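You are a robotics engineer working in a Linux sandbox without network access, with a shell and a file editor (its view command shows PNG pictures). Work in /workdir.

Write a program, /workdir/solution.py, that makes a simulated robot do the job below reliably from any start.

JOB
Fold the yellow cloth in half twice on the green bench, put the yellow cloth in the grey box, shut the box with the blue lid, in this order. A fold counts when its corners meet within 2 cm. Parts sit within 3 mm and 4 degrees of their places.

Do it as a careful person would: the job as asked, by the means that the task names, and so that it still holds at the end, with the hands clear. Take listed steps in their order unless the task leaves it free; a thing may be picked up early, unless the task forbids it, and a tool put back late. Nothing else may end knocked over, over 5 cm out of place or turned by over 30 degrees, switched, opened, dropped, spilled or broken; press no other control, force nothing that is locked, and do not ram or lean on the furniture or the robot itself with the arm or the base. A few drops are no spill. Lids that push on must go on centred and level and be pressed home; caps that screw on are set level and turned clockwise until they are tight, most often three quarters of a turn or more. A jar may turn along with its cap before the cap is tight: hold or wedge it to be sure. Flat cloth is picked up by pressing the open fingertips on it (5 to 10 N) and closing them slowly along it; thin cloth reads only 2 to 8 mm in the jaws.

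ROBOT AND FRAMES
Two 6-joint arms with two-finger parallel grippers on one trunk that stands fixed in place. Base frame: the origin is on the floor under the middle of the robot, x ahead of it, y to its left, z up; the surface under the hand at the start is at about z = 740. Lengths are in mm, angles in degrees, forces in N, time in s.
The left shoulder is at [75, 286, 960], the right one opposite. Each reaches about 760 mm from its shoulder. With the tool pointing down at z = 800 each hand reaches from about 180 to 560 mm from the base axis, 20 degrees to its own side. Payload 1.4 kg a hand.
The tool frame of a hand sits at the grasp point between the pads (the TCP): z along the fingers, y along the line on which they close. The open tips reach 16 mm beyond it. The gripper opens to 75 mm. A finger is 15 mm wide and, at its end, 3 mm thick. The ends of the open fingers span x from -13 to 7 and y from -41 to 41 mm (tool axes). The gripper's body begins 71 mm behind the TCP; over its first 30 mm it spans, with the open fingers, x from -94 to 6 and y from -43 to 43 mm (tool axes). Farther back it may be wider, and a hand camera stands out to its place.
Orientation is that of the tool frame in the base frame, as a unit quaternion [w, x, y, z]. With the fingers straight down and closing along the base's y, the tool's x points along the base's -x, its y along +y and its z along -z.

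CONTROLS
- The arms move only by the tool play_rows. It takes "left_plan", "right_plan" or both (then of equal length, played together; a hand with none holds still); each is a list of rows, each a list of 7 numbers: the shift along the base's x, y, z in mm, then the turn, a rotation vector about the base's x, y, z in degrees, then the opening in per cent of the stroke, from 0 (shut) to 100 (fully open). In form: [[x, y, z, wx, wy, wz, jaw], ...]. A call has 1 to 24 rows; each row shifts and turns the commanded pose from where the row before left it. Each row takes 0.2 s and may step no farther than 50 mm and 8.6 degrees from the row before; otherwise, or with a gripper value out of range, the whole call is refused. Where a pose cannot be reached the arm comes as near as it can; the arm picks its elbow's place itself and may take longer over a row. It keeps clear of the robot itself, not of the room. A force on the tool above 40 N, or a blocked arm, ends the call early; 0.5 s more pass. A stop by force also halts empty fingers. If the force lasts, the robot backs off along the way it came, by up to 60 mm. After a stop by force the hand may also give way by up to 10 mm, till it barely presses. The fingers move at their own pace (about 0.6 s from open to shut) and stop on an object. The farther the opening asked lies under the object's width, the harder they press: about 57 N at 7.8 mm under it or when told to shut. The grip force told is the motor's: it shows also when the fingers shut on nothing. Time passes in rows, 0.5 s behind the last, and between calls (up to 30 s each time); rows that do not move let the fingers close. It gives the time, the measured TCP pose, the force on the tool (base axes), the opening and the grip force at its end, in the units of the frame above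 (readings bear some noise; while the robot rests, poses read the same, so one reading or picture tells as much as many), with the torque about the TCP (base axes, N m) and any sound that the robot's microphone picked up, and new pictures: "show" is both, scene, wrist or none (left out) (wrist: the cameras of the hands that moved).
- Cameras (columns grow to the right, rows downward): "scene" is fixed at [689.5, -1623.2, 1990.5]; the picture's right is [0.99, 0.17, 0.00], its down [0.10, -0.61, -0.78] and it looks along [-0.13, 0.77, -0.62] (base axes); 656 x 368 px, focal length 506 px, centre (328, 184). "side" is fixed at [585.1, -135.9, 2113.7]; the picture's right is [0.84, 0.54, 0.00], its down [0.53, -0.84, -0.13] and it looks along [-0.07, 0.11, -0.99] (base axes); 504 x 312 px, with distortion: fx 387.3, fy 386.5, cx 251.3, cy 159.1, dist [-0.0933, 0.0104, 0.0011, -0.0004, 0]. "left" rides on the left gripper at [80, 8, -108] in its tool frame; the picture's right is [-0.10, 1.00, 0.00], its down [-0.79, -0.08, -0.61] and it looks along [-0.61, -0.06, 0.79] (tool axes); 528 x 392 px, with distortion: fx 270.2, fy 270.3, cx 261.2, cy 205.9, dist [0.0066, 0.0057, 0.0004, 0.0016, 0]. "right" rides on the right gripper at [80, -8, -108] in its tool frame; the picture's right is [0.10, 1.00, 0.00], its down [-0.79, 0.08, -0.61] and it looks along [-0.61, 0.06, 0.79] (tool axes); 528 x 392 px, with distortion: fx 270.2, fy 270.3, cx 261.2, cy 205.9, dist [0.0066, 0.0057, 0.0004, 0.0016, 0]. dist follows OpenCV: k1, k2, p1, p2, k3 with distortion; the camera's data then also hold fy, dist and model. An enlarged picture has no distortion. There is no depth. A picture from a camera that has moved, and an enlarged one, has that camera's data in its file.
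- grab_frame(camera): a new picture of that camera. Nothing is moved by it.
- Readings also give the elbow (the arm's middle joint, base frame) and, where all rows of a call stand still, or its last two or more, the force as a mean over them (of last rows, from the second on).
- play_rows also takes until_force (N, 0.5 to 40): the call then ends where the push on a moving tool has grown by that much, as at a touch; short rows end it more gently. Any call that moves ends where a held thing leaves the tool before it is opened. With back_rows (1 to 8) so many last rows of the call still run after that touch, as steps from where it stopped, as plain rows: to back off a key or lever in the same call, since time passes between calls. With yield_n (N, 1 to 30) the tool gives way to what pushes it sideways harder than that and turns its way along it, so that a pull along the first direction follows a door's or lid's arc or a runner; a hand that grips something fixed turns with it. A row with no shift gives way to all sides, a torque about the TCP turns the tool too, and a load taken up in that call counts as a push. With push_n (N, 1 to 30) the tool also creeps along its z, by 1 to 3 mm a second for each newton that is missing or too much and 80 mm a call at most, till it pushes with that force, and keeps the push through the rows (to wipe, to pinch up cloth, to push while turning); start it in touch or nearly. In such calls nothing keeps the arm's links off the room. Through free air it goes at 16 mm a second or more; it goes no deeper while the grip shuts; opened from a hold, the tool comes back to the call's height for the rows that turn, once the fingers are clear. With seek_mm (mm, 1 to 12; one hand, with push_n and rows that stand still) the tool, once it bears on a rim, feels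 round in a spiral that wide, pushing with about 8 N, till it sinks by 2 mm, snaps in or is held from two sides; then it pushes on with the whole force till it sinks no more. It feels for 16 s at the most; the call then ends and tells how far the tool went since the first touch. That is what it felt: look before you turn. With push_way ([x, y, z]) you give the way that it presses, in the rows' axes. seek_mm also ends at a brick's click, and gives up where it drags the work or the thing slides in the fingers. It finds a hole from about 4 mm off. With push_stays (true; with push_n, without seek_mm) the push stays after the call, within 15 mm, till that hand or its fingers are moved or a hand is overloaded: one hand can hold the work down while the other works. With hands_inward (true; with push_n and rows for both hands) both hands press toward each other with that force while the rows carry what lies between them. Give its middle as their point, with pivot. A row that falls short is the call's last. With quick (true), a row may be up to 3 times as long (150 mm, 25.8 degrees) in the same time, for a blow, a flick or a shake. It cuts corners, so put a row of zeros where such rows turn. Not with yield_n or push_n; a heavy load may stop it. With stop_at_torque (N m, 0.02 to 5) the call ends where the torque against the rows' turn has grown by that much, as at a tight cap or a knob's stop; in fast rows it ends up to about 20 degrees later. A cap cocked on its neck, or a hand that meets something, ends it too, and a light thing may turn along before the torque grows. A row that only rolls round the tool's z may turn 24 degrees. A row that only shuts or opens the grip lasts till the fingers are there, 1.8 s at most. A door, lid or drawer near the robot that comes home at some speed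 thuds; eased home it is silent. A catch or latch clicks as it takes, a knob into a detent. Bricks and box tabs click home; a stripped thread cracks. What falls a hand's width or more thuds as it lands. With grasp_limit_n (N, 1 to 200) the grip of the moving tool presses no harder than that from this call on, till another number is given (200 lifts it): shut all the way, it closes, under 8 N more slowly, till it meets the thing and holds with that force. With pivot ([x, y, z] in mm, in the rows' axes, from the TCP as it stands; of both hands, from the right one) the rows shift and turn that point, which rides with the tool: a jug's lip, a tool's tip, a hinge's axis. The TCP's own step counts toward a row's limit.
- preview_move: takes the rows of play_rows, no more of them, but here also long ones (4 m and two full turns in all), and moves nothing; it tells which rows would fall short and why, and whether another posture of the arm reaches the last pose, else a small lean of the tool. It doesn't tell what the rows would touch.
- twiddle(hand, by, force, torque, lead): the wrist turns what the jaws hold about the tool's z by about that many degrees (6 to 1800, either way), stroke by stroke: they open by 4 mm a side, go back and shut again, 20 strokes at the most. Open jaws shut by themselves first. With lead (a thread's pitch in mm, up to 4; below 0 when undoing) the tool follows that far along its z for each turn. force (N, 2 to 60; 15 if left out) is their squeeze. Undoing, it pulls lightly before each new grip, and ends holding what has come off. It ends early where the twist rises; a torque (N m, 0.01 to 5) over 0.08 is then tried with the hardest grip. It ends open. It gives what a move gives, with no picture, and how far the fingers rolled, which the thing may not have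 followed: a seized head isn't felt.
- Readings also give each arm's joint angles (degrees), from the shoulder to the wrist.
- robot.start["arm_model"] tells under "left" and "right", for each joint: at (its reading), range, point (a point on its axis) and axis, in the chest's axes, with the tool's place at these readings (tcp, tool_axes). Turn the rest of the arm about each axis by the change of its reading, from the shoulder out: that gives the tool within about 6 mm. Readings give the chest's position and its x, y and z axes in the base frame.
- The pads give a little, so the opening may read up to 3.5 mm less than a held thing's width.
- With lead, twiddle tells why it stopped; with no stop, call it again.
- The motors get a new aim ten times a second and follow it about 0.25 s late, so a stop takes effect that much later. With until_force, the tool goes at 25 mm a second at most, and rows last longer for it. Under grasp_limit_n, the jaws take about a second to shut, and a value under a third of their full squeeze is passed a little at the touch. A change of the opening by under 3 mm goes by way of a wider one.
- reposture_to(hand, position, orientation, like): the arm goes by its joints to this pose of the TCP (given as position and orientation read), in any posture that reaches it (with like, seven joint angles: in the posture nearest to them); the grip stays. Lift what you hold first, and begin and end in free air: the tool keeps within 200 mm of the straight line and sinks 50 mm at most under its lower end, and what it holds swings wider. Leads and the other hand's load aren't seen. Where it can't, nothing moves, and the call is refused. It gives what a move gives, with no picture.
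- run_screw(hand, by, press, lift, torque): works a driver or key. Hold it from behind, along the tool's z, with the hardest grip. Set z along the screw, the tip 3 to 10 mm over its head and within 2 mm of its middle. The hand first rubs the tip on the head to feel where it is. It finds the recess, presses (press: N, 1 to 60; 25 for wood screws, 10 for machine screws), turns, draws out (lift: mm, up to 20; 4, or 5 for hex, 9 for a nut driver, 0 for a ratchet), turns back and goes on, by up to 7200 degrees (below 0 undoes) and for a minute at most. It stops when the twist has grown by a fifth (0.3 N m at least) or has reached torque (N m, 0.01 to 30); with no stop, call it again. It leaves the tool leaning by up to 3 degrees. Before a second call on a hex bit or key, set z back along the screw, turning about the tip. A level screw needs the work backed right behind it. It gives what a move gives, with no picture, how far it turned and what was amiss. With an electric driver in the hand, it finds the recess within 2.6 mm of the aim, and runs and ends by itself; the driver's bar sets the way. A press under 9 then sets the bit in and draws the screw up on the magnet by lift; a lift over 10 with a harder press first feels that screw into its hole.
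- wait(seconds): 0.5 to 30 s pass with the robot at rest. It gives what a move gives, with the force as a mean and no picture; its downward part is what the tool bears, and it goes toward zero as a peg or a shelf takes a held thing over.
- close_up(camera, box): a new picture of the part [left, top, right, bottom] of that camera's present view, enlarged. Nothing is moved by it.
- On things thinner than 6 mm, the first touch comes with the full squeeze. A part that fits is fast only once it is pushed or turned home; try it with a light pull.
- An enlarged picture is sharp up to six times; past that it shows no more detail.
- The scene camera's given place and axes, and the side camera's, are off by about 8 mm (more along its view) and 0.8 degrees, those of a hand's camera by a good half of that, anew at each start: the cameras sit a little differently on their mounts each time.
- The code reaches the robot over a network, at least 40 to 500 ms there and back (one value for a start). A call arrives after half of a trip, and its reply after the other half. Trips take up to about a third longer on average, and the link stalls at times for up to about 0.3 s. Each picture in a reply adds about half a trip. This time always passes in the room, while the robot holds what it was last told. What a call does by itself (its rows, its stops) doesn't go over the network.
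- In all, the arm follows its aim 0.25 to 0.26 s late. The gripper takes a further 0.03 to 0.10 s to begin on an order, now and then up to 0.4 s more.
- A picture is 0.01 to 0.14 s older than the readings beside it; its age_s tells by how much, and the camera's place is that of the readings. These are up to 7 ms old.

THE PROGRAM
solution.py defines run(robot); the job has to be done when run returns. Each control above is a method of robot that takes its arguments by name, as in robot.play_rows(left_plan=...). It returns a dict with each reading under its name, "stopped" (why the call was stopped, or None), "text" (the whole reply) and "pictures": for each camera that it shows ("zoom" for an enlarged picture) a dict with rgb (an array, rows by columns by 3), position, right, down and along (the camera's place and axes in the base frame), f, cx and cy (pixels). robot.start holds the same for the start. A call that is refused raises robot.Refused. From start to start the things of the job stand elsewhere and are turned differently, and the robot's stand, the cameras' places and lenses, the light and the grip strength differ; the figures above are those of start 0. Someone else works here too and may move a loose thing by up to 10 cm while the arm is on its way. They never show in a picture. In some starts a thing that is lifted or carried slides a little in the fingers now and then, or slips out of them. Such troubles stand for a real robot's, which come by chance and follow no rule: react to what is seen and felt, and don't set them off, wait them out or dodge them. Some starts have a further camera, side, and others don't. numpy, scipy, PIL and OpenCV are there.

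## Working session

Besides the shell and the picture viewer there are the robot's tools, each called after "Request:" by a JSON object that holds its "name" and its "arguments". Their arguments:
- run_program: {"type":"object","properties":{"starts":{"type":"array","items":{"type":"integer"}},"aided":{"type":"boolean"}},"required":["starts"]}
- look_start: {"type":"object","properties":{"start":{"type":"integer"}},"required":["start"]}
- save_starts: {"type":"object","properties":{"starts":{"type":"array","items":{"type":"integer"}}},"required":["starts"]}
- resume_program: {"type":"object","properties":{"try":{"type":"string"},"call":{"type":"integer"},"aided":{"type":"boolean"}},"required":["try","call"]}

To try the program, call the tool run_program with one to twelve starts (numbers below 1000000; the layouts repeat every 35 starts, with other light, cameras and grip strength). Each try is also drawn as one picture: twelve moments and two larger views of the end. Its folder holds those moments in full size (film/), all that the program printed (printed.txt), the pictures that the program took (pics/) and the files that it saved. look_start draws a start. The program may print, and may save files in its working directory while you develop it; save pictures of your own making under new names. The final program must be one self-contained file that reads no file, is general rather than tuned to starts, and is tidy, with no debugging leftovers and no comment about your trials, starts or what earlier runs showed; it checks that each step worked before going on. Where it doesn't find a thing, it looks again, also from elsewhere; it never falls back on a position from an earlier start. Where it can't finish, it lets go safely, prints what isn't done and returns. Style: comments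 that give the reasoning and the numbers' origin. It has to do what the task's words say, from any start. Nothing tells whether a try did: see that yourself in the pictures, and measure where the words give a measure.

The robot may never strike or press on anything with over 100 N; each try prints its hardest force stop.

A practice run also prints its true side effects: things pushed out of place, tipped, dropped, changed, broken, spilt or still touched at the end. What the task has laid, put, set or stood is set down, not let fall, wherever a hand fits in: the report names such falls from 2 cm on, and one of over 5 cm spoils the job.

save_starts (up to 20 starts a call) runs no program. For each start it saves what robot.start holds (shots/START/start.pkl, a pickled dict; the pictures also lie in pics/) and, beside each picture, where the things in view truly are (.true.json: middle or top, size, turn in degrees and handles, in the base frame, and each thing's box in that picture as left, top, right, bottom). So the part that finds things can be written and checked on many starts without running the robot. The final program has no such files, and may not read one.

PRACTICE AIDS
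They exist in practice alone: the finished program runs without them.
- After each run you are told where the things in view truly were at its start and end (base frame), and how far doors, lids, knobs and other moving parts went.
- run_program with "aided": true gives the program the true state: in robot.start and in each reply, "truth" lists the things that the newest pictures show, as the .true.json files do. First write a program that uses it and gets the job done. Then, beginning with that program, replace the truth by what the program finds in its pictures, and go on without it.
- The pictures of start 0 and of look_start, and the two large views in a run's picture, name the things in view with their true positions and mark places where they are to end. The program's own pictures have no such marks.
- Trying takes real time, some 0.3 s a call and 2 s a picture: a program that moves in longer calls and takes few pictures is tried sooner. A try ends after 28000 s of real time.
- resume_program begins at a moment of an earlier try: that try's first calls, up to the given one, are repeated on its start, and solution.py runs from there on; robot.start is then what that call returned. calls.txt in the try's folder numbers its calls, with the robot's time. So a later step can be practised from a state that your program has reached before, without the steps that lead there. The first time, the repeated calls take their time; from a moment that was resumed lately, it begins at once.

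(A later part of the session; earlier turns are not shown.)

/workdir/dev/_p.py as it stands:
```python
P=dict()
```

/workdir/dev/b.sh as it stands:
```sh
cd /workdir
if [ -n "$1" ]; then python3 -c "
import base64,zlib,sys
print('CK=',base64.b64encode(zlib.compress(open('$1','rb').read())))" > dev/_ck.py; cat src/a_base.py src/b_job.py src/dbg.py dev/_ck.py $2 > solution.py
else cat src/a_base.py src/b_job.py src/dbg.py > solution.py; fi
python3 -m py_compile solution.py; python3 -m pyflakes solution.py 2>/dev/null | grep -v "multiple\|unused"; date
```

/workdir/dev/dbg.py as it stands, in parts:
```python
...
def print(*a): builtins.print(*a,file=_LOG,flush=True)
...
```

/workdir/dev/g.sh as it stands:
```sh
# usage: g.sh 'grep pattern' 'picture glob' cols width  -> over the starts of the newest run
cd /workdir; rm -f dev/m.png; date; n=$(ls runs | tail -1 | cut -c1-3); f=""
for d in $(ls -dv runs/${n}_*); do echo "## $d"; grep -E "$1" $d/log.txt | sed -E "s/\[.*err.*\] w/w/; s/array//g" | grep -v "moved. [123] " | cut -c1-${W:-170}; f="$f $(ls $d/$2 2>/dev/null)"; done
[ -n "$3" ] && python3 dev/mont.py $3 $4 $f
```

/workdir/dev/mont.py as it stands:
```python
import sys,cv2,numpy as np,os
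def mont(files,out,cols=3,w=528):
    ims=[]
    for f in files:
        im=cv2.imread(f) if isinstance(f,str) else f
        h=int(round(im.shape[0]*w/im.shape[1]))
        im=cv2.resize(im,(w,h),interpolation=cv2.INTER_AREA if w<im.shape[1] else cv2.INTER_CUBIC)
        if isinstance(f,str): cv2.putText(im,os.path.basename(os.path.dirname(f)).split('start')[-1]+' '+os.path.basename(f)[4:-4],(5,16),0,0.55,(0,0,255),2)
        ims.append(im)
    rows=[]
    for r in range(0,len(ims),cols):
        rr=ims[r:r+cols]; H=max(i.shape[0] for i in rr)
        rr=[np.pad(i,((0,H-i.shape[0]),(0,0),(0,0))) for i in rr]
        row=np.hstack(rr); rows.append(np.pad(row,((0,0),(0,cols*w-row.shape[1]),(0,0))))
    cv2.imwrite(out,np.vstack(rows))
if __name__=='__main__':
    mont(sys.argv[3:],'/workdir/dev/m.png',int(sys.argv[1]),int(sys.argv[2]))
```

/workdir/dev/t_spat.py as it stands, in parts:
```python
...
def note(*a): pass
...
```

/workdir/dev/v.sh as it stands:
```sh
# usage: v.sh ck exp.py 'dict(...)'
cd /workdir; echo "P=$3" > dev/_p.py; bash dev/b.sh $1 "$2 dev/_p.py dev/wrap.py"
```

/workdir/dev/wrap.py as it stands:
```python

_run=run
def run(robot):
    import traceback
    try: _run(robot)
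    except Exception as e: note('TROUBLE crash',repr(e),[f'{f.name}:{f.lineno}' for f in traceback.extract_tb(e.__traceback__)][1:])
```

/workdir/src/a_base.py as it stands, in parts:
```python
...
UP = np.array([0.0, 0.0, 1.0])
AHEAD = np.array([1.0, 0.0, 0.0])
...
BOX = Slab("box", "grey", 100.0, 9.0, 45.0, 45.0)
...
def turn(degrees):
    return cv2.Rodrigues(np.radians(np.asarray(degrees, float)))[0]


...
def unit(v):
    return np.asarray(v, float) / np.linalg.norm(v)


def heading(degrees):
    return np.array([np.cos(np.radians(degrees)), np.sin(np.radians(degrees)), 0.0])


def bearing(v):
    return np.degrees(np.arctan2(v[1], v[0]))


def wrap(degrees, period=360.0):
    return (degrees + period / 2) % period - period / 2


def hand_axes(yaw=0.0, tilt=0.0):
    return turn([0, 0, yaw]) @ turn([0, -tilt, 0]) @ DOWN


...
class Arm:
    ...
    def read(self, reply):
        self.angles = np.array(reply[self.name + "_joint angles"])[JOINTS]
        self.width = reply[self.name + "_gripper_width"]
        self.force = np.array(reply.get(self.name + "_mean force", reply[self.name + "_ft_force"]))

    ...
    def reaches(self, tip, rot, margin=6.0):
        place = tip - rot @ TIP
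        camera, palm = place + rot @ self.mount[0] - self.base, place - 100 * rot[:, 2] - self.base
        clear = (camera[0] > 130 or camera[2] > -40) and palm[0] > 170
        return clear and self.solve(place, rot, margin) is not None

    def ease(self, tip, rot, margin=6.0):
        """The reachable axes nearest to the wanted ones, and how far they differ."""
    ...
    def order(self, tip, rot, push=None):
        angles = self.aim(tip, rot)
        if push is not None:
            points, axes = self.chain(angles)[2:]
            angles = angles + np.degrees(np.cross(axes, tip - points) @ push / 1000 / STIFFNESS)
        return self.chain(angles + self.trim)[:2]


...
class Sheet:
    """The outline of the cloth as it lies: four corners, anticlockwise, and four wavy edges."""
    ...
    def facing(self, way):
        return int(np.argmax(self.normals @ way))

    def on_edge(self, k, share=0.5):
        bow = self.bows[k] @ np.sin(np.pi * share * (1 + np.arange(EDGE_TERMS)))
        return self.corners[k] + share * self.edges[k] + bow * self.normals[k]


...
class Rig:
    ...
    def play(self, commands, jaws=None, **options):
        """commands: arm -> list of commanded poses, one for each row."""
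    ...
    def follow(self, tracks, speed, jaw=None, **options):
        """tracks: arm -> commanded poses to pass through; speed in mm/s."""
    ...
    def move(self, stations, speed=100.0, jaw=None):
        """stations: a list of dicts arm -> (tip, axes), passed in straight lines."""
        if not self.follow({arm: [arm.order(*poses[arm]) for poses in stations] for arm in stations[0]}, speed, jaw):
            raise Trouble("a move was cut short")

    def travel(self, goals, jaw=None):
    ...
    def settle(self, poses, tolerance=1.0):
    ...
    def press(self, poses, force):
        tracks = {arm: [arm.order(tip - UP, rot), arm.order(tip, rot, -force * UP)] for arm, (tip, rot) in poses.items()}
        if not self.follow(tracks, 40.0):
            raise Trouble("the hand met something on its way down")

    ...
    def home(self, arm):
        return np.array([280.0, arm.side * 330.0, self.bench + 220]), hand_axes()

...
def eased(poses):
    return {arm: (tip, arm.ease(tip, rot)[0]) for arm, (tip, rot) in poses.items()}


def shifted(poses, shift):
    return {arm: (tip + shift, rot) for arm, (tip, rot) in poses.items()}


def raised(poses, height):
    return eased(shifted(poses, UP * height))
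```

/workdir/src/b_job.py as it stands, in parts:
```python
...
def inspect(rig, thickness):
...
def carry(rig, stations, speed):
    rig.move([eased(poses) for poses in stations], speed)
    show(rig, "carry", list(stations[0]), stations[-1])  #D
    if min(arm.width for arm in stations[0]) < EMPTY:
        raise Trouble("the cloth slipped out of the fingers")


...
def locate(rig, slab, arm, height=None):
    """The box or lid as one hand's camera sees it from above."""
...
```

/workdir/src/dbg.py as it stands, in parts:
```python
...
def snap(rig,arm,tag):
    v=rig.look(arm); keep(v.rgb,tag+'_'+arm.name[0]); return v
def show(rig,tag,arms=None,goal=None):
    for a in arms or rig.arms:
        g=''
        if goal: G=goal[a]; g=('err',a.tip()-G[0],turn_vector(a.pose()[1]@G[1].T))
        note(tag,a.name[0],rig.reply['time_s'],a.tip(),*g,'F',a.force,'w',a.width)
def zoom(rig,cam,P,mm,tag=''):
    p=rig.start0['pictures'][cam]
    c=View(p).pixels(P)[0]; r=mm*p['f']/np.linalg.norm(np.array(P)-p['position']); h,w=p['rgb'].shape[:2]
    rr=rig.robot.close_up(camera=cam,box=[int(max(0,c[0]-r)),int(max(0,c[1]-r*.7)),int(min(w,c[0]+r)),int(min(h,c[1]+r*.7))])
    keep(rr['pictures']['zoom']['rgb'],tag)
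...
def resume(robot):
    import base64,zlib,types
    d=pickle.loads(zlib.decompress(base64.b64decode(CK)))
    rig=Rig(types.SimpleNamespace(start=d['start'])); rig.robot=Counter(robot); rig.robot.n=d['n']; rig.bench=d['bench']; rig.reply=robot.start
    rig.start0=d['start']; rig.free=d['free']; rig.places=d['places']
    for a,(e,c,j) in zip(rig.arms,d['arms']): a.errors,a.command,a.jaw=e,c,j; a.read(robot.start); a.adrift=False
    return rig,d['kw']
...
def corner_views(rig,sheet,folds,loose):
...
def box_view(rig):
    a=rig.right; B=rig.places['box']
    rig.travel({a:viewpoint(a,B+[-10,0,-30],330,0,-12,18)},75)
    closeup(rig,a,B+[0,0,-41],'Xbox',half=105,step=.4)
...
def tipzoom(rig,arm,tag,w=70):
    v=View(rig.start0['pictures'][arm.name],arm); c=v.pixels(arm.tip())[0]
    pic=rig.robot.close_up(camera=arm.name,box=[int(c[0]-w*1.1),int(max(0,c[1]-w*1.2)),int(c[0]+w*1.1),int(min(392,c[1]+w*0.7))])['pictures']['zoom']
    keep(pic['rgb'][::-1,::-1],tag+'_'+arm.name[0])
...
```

```bash
cd /workdir && cat > dev/e20.py <<'E'
def blade(edge, yaw, lean, opening, tilt=10):
    rot=turn(-lean*heading(yaw+90))@hand_axes(yaw+90,tilt)
    n=np.cos(np.radians(lean))*heading(yaw)+np.sin(np.radians(lean))*UP
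    return edge+n*opening/2, rot

def pack(rig, packet, loose, size):
    L,arm=rig.arms; opening, bite, lean = P["opening"], P["bite"], P['lean']
    rig.travel({rig.left: rig.home(rig.left)})
    box = locate(rig, BOX, arm)
    spine = packet.facing(-loose)
    inward = unit(packet.normals[(spine + 2) % 4] - packet.normals[spine])
    along, angle = np.cross(UP, inward), bearing(inward)
    base = packet.on_edge(spine); base=base+along*((packet.middle-base)@along+P['side'])
    low=base+UP*3*np.sin(np.radians(lean))
    if P['pin']:
        pin={L:(base+inward*P['pin']+8*UP,hand_axes(angle-90,30))}
        note('pin ease',L.ease(*pin[L])[1]); pin=eased(pin)
        rig.travel(raised(pin,70),0); rig.move([shifted(pin,15*UP)],70); rig.settle(shifted(pin,15*UP),2); rig.press(pin,4); show(rig,'pin',[L],pin)
    start={arm:blade(low-20*inward,angle,lean,opening)}
    rig.travel(raised(start,70),opening); rig.move([shifted(start,7*UP)],70); rig.settle(shifted(start,7*UP))
    rig.press(start,P['force']); show(rig,'press',[arm],start); tipzoom(rig,arm,'Ypress',120)
    push=-P['force']*UP
    extra=np.zeros(3)
    for d in (bite/2,bite):
        goal=blade(low+d*inward,angle,lean,opening)
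        rig.follow({arm:[arm.order(goal[0]+extra,goal[1],push)]},P['speed']); show(rig,'in',[arm],{arm:goal}); extra=extra+(goal[0]-arm.tip())*[.8,.8,0]
        tipzoom(rig,arm,'Yin',120)
    if P['pin']: snap(rig,L,'Ypin')
    jaws=list(np.linspace(opening,0,7)[1:])+[0,0]
    edge=low+bite*inward+P['rise']*UP
    rig.play({arm:[arm.order(*blade(edge,angle,lean,j)) for j in jaws]},jaws); show(rig,'shut',[arm],{arm:blade(edge,angle,lean,0)})
    tipzoom(rig,arm,'Yshut',120)
    if P['pin']:
        L.trim=np.zeros(6); rig.move([pin,raised(pin,80)],70); rig.travel({L:rig.home(L)})
    arm.trim=np.zeros(6)
    carry(rig,[{arm:blade(edge+f*inward+h*UP,angle,l,0)} for f,h,l in ((10,40,lean),(45,130,30),(45,190,20))],70)
    tipzoom(rig, arm, "Yhang",170)
    yaw = wrap(bearing(box[1][:, 0]), 90)
    floor = box[0] - UP * (BOX.depth - 4)
    end=bite-76+P['shift']; l2=P['lean2']
    path = [{arm:blade(floor + f * heading(yaw) + h * UP, yaw, l,0)}
            for f, h, l in ((115, 190, 20), (115, 135, 20), (60, 120, 25), (5, 80, 30), (end+15, 35, l2), (end, 10, l2))]
    carry(rig, path[:1], 110)
    carry(rig, path[1:], 50)
    tipzoom(rig, arm, "Ylaid",170)
    edge=floor+end*heading(yaw)+10*UP
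    jaws=[6,12,18,24,24]
    rig.play({arm:[arm.order(*blade(edge,yaw,l2,j)) for j in jaws]},jaws)
    tipzoom(rig, arm, "Yopen",170)
    tip,rot=blade(edge,yaw,l2,24)
    rig.move([{arm:(tip-50*rot[:,2],rot)},eased({arm:(tip-50*rot[:,2]+70*UP,rot)})],50)
    return box

def run(robot):
    rig,kw=resume(robot); sheet=Sheet(*kw['sheet']); loose=kw['loose']
    for k,v in dict(lean=55,bite=35,opening=35,force=2,pin=80,side=0,speed=40,rise=2,lean2=35,shift=0).items(): P.setdefault(k,v)
    note(P)
    pack(rig,sheet,loose,kw['size'])
    box_view(rig)
E
bash dev/v.sh runs/033_start12/s2_78.ck dev/e20.py 'dict()'
```

```text
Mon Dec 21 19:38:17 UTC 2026
```

Request:
{"name": "resume_program", "arguments": {"try": "033_start12", "call": 78, "aided": true}}

```text
start 12: the program ran to its end; ended at 131 s after 9 calls; force stops 0; side effects: gc cloth is still touched; picture: runs/036_start12/film.png
truly, at the start (base frame, mm): yellow cloth middle [458.0, -19.0, 741.0]; green bench top [599.0, 0.0, 740.0], turned -90.0 degrees; box top [450.0, -320.0, 744.0], turned -90.0 degrees; blue lid middle [472.0, 371.0, 758.0], turned 111.0 degrees; grey box middle [450.0, -320.0, 762.0], turned -90.0 degrees
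truly, at the end (base frame, mm): yellow cloth middle [513.0, -15.0, 745.0]; green bench top [599.0, 0.0, 740.0], turned -90.0 degrees; box top [450.0, -320.0, 744.0], turned -90.0 degrees; blue lid middle [472.0, 371.0, 758.0], turned 111.0 degrees; grey box middle [450.0, -320.0, 762.0], turned -90.0 degrees
```

```bash
cd /workdir && bash dev/g.sh '.' 'z*_[XY]*.png' 4 420
```

```text
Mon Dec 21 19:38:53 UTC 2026
## runs/036_start12
{'lean': 55, 'bite': 35, 'opening': 35, 'force': 2, 'pin': 80, 'side': 0, 'speed': 40, 'rise': 2, 'lean2': 35, 'shift': 0}
  [moved] 79 117.5 yellow cloth [513.0, -16.0, 745.0] 
  [moved] 79 117.5 blue lid [472.0, 371.0, 758.0] 111.0
  [moved] 79 117.5 grey box [450.0, -320.0, 762.0] -90.0
spot box 0.87 (([ 448. , -324. ,  785.5]), 0.0)
trace box [ 450.1 -322.3  783.7] [-0.2  0.2  0.3] [40 56 58 60] 218 0.28
pin ease 7.81
settled l 126.2 w 0.0
pin l 128.2 w 0.0
STOPPED 130.2 ['right hand short: row 7 (row 7: the arm would meet the other arm; short by 5.0 mm and 1.0 degrees)', 'the right forearm leant on something, up to 4 N'] [3
STOPPED 131.0 ['right hand short: row 1 (row 1: the arm would meet the other arm; short by 6.0 mm and 1.0 degrees)'] [35.0]
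TROUBLE crash Trouble('a move was cut short') ['run:1315', 'pack:1277', 'move:571']Traceback (most recent call last):
  File "/workdir/dev/mont.py", line 17, in <module>
    mont(sys.argv[3:],'/workdir/dev/m.png',int(sys.argv[1]),int(sys.argv[2]))
    ~~~~^^^^^^^^^^^^^^^^^^^^^^^^^^^^^^^^^^^^^^^^^^^^^^^^^^^^^^^^^^^^^^^^^^^^^
  File "/workdir/dev/mont.py", line 15, in mont
    cv2.imwrite(out,np.vstack(rows))
                    ~~~~~~~~~^^^^^^
    return _nx.concatenate(arrs, 0, dtype=dtype, casting=casting)
           ~~~~~~~~~~~~~~~^^^^^^^^^^^^^^^^^^^^^^^^^^^^^^^^^^^^^^^
ValueError: need at least one array to concatenate
```

View /workdir/dev/m.png

```text
The path /workdir/dev/m.png does not exist. Please provide a valid path.
```

```bash
cd /workdir && bash dev/v.sh runs/033_start12/s2_78.ck dev/e20.py 'dict(pin=0)'
```

```text
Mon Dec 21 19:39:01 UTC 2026
```

Request:
{"name": "resume_program", "arguments": {"try": "033_start12", "call": 78, "aided": true}}

```text
start 12: the program ran to its end; ended at 158 s after 26 calls; force stops 0; side effects: none; picture: runs/037_start12/film.png
truly, at the start (base frame, mm): yellow cloth middle [458.0, -19.0, 741.0]; green bench top [599.0, 0.0, 740.0], turned -90.0 degrees; box top [450.0, -320.0, 744.0], turned -90.0 degrees; blue lid middle [472.0, 371.0, 758.0], turned 111.0 degrees; grey box middle [450.0, -320.0, 762.0], turned -90.0 degrees
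truly, at the end (base frame, mm): yellow cloth middle [456.0, -321.0, 751.0]; green bench top [599.0, 0.0, 740.0], turned -90.0 degrees; box top [450.0, -320.0, 744.0], turned -90.0 degrees; blue lid middle [472.0, 371.0, 758.0], turned 111.0 degrees; grey box middle [450.0, -320.0, 762.0], turned -90.0 degrees
```

```bash
cd /workdir && bash dev/g.sh '.' 'z*_[XY]*.png' 4 420
```

```text
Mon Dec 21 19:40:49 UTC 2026
## runs/037_start12
{'pin': 0, 'lean': 55, 'bite': 35, 'opening': 35, 'force': 2, 'side': 0, 'speed': 40, 'rise': 2, 'lean2': 35, 'shift': 0}
  [moved] 79 117.5 yellow cloth [513.0, -16.0, 745.0] 
  [moved] 79 117.5 blue lid [472.0, 371.0, 758.0] 111.0
  [moved] 79 117.5 grey box [450.0, -320.0, 762.0] -90.0
spot box 0.87 (([ 448. , -324. ,  785.5]), 0.0)
trace box [ 448.7 -321.1  783.2] [-0.1  0.3  0.4] [39 56 60 61] 220 0.28
settled r 126.4 w 34.8
press r 127.8 w 34.7
in r 129.8 w 35.0
in r 131.7 w 35.0
  [moved] 92 134.1 yellow cloth [525.0, -26.0, 746.0] 
shut r 134.1 w 7.8
  [moved] 94 138.2 yellow cloth [511.0, -17.0, 886.0] 
carry r 138.2 w 8.3
  [moved] 96 142.0 yellow cloth [554.0, -320.0, 886.0] 
carry r 142.0 w 8.0
  [moved] 97 147.6 yellow cloth [466.0, -320.0, 766.0] 
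  [moved] 98 149.0 yellow cloth [457.0, -320.0, 755.0] 
carry r 149.0 w 7.9
```

View /workdir/dev/m.png

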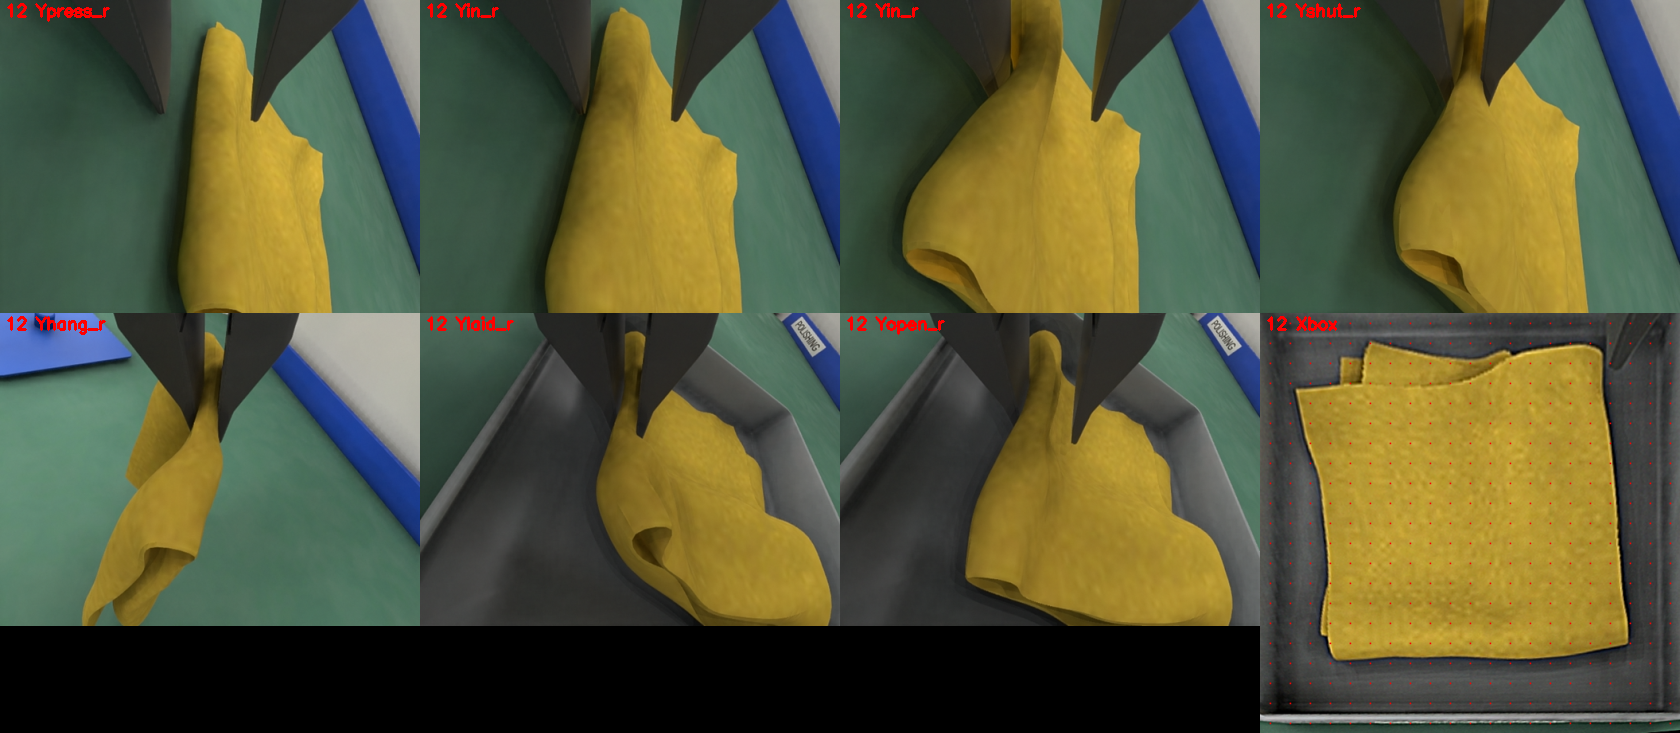

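```bash
cd /workdir && python3 - <<'E'
s=open('dev/e20.py').read()
s=s.replace("((10,40,lean),(45,130,30),(45,190,20))","((10,40,lean),(35,110,P['lc']),(35,165,P['lc']))")
s=s.replace("((115, 190, 20), (115, 135, 20), (60, 120, 25), (5, 80, 30), (end+15, 35, l2), (end, 10, l2))","((95, 165, P['lc']), (95, 120, P['lc']), (50, 105, P['lc']), (5, 75, P['lc']), (end+12, 40, 50), (end, 12, l2))")
s=s.replace("edge=floor+end*heading(yaw)+10*UP","edge=floor+end*heading(yaw)+12*UP").replace("shift=0)","shift=0,lc=65)")
open('dev/e20.py','w').write(s)
E
bash dev/v.sh runs/033_start12/s2_78.ck dev/e20.py 'dict(pin=0,lean=60,bite=42,lean2=42,lc=70,side=10)'
```

```text
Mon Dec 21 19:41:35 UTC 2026
```

Request:
{"name": "resume_program", "arguments": {"try": "033_start12", "call": 78, "aided": true}}

```text
start 12: the program ran to its end; ended at 157 s after 26 calls; force stops 1, the hardest at 40 N; side effects: none; picture: runs/038_start12/film.png
truly, at the start (base frame, mm): yellow cloth middle [458.0, -19.0, 741.0]; green bench top [599.0, 0.0, 740.0], turned -90.0 degrees; box top [450.0, -320.0, 744.0], turned -90.0 degrees; blue lid middle [472.0, 371.0, 758.0], turned 111.0 degrees; grey box middle [450.0, -320.0, 762.0], turned -90.0 degrees
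truly, at the end (base frame, mm): yellow cloth middle [451.0, -310.0, 755.0]; green bench top [599.0, 0.0, 740.0], turned -90.0 degrees; box top [450.0, -320.0, 744.0], turned -90.0 degrees; blue lid middle [472.0, 371.0, 758.0], turned 111.0 degrees; grey box middle [450.0, -320.0, 762.0], turned -90.0 degrees
```

```bash
cd /workdir && cp runs/033_start12/z13_Xpacket.png $(ls -d runs/038*)/z00_Xbefore.png; bash dev/g.sh 'STOP|TROU|shut|carry|box' 'z*_[XY]*.png' 5 380
```

```text
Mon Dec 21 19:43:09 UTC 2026
## runs/038_start12
  [moved] 79 117.5 grey box [450.0, -320.0, 762.0] -90.0
spot box 0.87 (([ 448. , -324. ,  785.5]), 0.0)
trace box [ 448.9 -322.1  783. ] [-0.1  0.3  0.3] [39 56 57 61] 218 0.26
STOPPED 131.8 ['stopped in row 5 (right hand): the force on the tool passed its limit at 40 N (the readings are from afte'] [34.8]
shut r 134.2 w 8.4
carry r 137.7 w 8.0
carry r 141.6 w 7.9
carry r 146.8 w 8.0
```

View /workdir/dev/m.png

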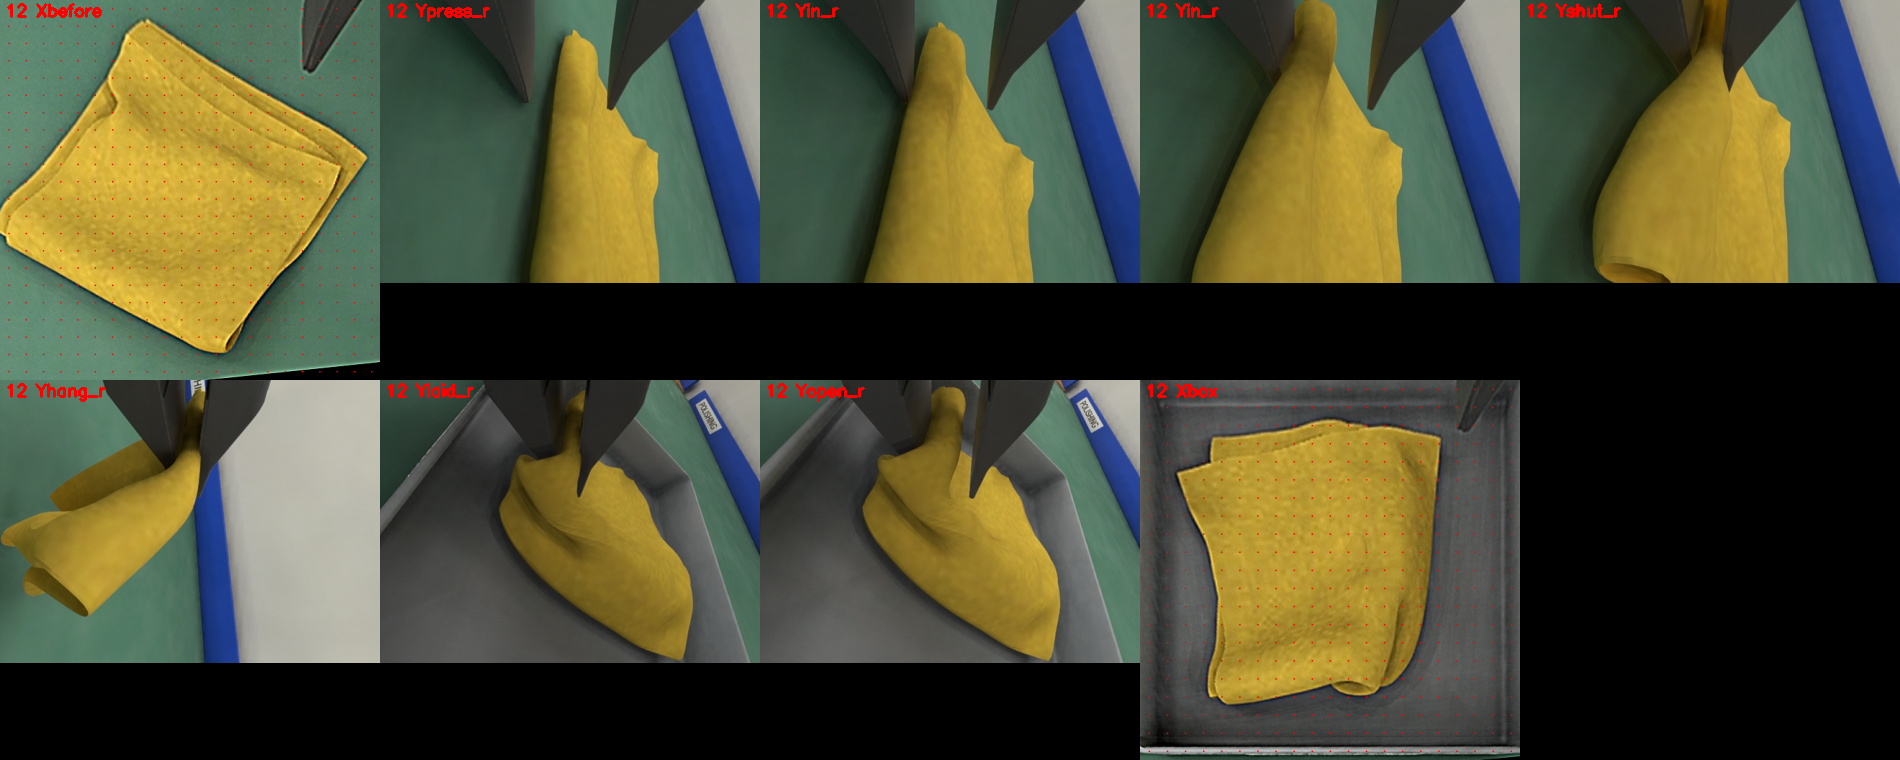

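```bash
cd /workdir && ls runs/033_*/*.ck; grep -h "^inspect\|^release" runs/033_start{1,2,14}/log.txt; python3 dev/mont.py 5 360 runs/033_*/z*Xpacket.png; python3 - <<'E'
import json,glob
Y=[]
for s in range(35):
    f=glob.glob(f'/workdir/shots/{s}/pics/*scene.true.json')
    if not f: continue
    t=json.load(open(f[0])); t=t if isinstance(t,list) else t.get('things',t)
    d={k['name']:k for k in t}
    b=d['grey box']; Y.append((s,b['centre'][:2],b['yaw']))
print(Y)
E
```

```text
runs/033_start1/s1_43.ck
runs/033_start1/s2_78.ck
runs/033_start12/s1_43.ck
runs/033_start12/s2_78.ck
runs/033_start13/s1_44.ck
runs/033_start13/s2_82.ck
runs/033_start14/s1_42.ck
runs/033_start14/s2_77.ck
runs/033_start15/s1_44.ck
runs/033_start15/s2_79.ck
runs/033_start2/s1_42.ck
inspect [[284.0, -61.0], [370.0, -182.0], [621.0, -9.0], [536.0, 105.0]] [147.3 304.8 143.1 301.4]
release [521.8   8.8 739.3] [24. 24.] 15
inspect [[404.0, 6.0], [511.0, -108.0], [609.0, 5.0], [532.0, 103.0]] [156.7 149.9 124.7 160.3]
inspect [[279.0, -60.0], [365.0, -183.0], [616.0, -13.0], [533.0, 104.0]] [150.1 303.  143.8 302.8]
inspect [[279.0, -59.0], [366.0, -184.0], [615.0, -13.0], [535.0, 104.0]] [152.5 302.6 142.7 303.5]
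release [524.5  12.7 739.7] [29. 19.] 15
inspect [[417.0, -2.0], [548.0, -89.0], [610.0, 31.0], [482.0, 105.0]] [157.3 135.3 148.3 124.8]
[(0, [400.0, -320.0], -90.0), (1, [450.0, -370.0], -90.0), (2, [400.0, -370.0], -90.0), (3, [400.0, -320.0], -90.0), (4, [400.0, -320.0], -90.0), (5, [500.0, -320.0], -90.0), (6, [500.0, -420.0], -90.0), (7, [500.0, -370.0], -90.0), (8, [500.0, -370.0], -90.0), (9, [400.0, -320.0], -90.0), (10, [400.0, -370.0], -90.0), (11, [400.0, -420.0], -90.0), (12, [450.0, -320.0], -90.0), (13, [450.0, -320.0], -90.0), (14, [400.0, -370.0], -90.0), (15, [450.0, -320.0], -90.0), (16, [400.0, -420.0], -90.0), (17, [550.0, -370.0], -90.0), (18, [500.0, -370.0], -90.0), (19, [500.0, -370.0], -90.0), (20, [400.0, -320.0], -90.0), (21, [450.0, -320.0], -90.0), (22, [400.0, -370.0], -90.0), (23, [400.0, -370.0], -90.0), (24, [450.0, -320.0], -90.0), (25, [450.0, -320.0], -90.0), (26, [500.0, -420.0], -90.0), (27, [550.0, -270.0], -90.0), (28, [550.0, -270.0], -90.0), (29, [400.0, -370.0], -90.0), (30, [450.0, -320.0], -90.0), (31, [450.0, -320.0], -90.0), (32, [450.0, -420.0], -90.0), (33, [450.0, -320.0], -90.0), (34, [500.0, -370.0], -90.0)]
```

View /workdir/dev/m.png

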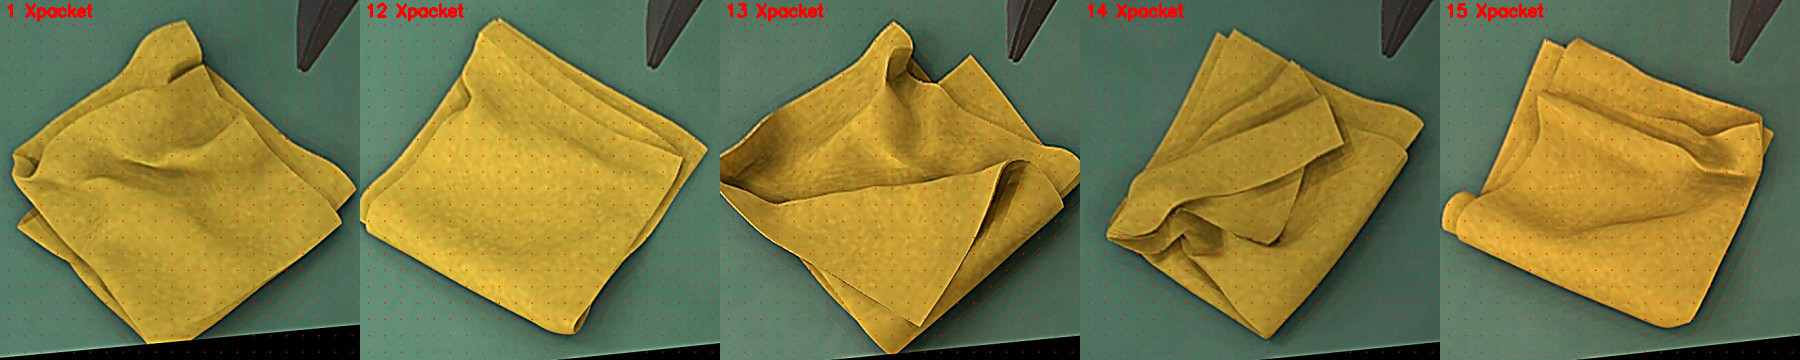

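```bash
cd /workdir && cat > dev/e21.py <<'E'
def blade(edge, yaw, lean, opening, s=1, tilt=10):
    rot=turn(-lean*heading(yaw+90))@hand_axes(yaw+90*s,tilt)
    n=np.cos(np.radians(lean))*heading(yaw)+np.sin(np.radians(lean))*UP
    return edge+n*opening/2, rot

def run(robot):
    rig,kw=resume(robot); sheet=Sheet(*kw['sheet']); loose=kw['loose']
    for k,v in dict(lean=55,opening=35,off=30,inset=28,short=30,hover=2,speed=35,arm='left',s=1).items(): P.setdefault(k,v)
    note(P)
    arm=getattr(rig,P['arm']); other=rig.left if arm is rig.right else rig.right
    rig.travel({other:rig.home(other)})
    lean,opening,s=P['lean'],P['opening'],P['s']
    k=sheet.facing(turn(UP*90*arm.side)@loose)
    S,C=sorted((sheet.corners[k],sheet.corners[(k+1)%4]),key=lambda p:p@loose)
    way=unit(C-S); inn=-sheet.normals[k]; yaw=bearing(way)-arm.side*P['off']
    z=UP*3*np.sin(np.radians(lean))
    a=S-22*way+P['inset']*inn+z; b=C-P['short']*way+P['inset']*inn+z
    note(S,C,yaw,[[arm.reaches(*blade(p,yaw,lean,opening,t),4) for p in (a,b)] for t in (1,-1)])
    start={arm:blade(a,yaw,lean,opening,s)}
    rig.travel(raised(start,70),opening); rig.move([shifted(start,7*UP)],70); rig.settle(shifted(start,7*UP))
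    rig.press(start,3); dz=arm.tip()[2]-start[arm][0][2]; note('touch dz',dz,arm.force)
    extra=UP*(dz+P['hover'])
    for t in (0,.33,.66,1):
        goal=blade(a+t*(b-a),yaw,lean,opening,s)
        rig.follow({arm:[arm.order(goal[0]+extra,goal[1])]},P['speed']); note('slide',t,arm.tip()-goal[0],arm.force)
        tipzoom(rig,arm,'Yin',150)
    jaws=list(np.linspace(opening,0,7)[1:])+[0,0]
    rig.play({arm:[arm.order(*blade(b+extra+UP*2,yaw,lean,j,s)) for j in jaws]},jaws); show(rig,'shut',[arm])
    tipzoom(rig,arm,'Yshut',150); zoom(rig,'scene',b,150,'Yscene')
    arm.trim=np.zeros(6)
    out=np.array([0,arm.side,0.]); goal=np.array([520.,arm.side*150,rig.bench])
    y2=yaw+arm.side*P.get('swing',60)
    path=[{arm:blade(b+(goal-b)*t+h*UP,yaw+(y2-yaw)*u,lean,0,s)} for t,h,u in ((.05,30,0),(.4,80,.4),(.7,80,.8),(.9,35,1),(1,10,1))]
    carry(rig,path[:3],50); tipzoom(rig,arm,'Yhang',170); zoom(rig,'scene',goal,200,'Yscene')
    carry(rig,path[3:],50)
    edge=goal+10*UP; jaws=[6,12,18,24,24]
    rig.play({arm:[arm.order(*blade(edge,y2,lean,j,s)) for j in jaws]},jaws)
    tip,rot=blade(edge,y2,lean,24,s); back=-25*rot[:,2]+35*out
    rig.move([eased({arm:(tip+back,rot)}),eased({arm:(tip+back+70*UP,rot)})],50)
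    rig.places['cloth']=goal-out*70-30*AHEAD
    sheet=inspect(rig,10.0); corner_views(rig,sheet,2,loose)
E
bash dev/v.sh runs/033_start12/s2_78.ck dev/e21.py 'dict(s=-1)'; cat > dev/t_x.py <<'E'
import pickle,types,sys
exec(open('/workdir/src/a_base.py').read()); exec(open('/workdir/src/b_job.py').read()); exec(open('/workdir/dev/e21.py').read())
st=pickle.load(open('/workdir/shots/0/start.pkl','rb'))
rig=Rig(types.SimpleNamespace(start=st)); a=rig.left
for p in ((460,75),(575,-3),(520,150)):
  for s in (1,-1):
    print(p,s,[y for y in range(-130,60,10) if a.reaches(*blade(np.array([*p,742.]),y,55,35,s),4)])
E
python3 dev/t_x.py
```

```text
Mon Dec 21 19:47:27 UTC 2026
(460, 75) 1 [-120, -110, -100, -90, -80, -70, -60, -50, -40, -30, -20, -10]
(460, 75) -1 [-50, -40, -30, -20, -10, 0, 10, 20, 30, 40, 50]
(575, -3) 1 [-90, -80, -70, -60, -50, -40, -30, -20, -10]
(575, -3) -1 [-50, -40, -30, -20, -10, 0, 10, 20, 30]
(520, 150) 1 [-100, -90, -80, -70, -60, -50, -40, -30, -20, -10, 0]
(520, 150) -1 [-40, -30, -20, -10, 0, 10, 20, 30, 40, 50]
```

```bash
cd /workdir && bash dev/v.sh runs/033_start12/s2_78.ck dev/e21.py 'dict(s=1,off=35,swing=55)'
```

```text
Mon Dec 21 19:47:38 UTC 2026
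```

Request:
{"name": "resume_program", "arguments": {"try": "033_start12", "call": 78, "aided": true}}

```text
start 12: the program ran to its end; ended at 153 s after 26 calls; force stops 0; side effects: none; picture: runs/039_start12/film.png
truly, at the start (base frame, mm): yellow cloth middle [458.0, -19.0, 741.0]; green bench top [599.0, 0.0, 740.0], turned -90.0 degrees; box top [450.0, -320.0, 744.0], turned -90.0 degrees; blue lid middle [472.0, 371.0, 758.0], turned 111.0 degrees; grey box middle [450.0, -320.0, 762.0], turned -90.0 degrees
truly, at the end (base frame, mm): yellow cloth middle [533.0, 76.0, 746.0]; green bench top [599.0, 0.0, 740.0], turned -90.0 degrees; box top [450.0, -320.0, 744.0], turned -90.0 degrees; blue lid middle [472.0, 371.0, 758.0], turned 111.0 degrees; grey box middle [450.0, -320.0, 762.0], turned -90.0 degrees
```

```bash
cd /workdir && bash dev/g.sh '.' 'z*_[XY]*.png' 5 380
```

```text
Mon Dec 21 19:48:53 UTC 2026
## runs/039_start12
{'s': 1, 'off': 35, 'swing': 55, 'lean': 55, 'opening': 35, 'inset': 28, 'short': 30, 'hover': 2, 'speed': 35, 'arm': 'left'}
  [moved] 79 114.5 yellow cloth [513.0, -16.0, 745.0] 
  [moved] 79 114.5 blue lid [472.0, 371.0, 758.0] 111.0
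  [moved] 79 114.5 grey box [450.0, -320.0, 762.0] -90.0
[491.6  85.2 740.5] [615.6   2.5 740.5] -68.71 [[True, True], [False, False]]
settled l 120.9 w 34.8
touch dz -0.59 [-2.   1.7  4.5]
slide 0 [-0.8 -0.1  0.9] [ 0.7  0.7 -0.9]
  [moved] 85 126.3 yellow cloth [521.0, -26.0, 746.0] 
slide 0.33 [-0.3  1.2  0.1] [-1.1  0.2  0.8]
  [moved] 87 128.6 yellow cloth [533.0, -50.0, 746.0] 
slide 0.66 [-0.9  2.1  2.8] [-1.4  0.2  0.4]
  [moved] 89 131.0 yellow cloth [545.0, -67.0, 746.0] 
slide 1 [-0.3  2.3  3.9] [-4.9  2.3  1.5]
shut l 133.3 [578.6  -5.9 753.5] F [ 1.7 -0.7  0.8] w 4.3
  [moved] 94 137.4 yellow cloth [534.0, 52.0, 768.0] 
carry l 137.4 w 4.1
  [moved] 97 140.3 yellow cloth [533.0, 76.0, 746.0] 
carry l 140.3 w 4.1
inspect [[434.0, 68.0], [543.0, -30.0], [636.0, 90.0], [527.0, 181.0]] [145.9 151.9 142.2 146.5]
```

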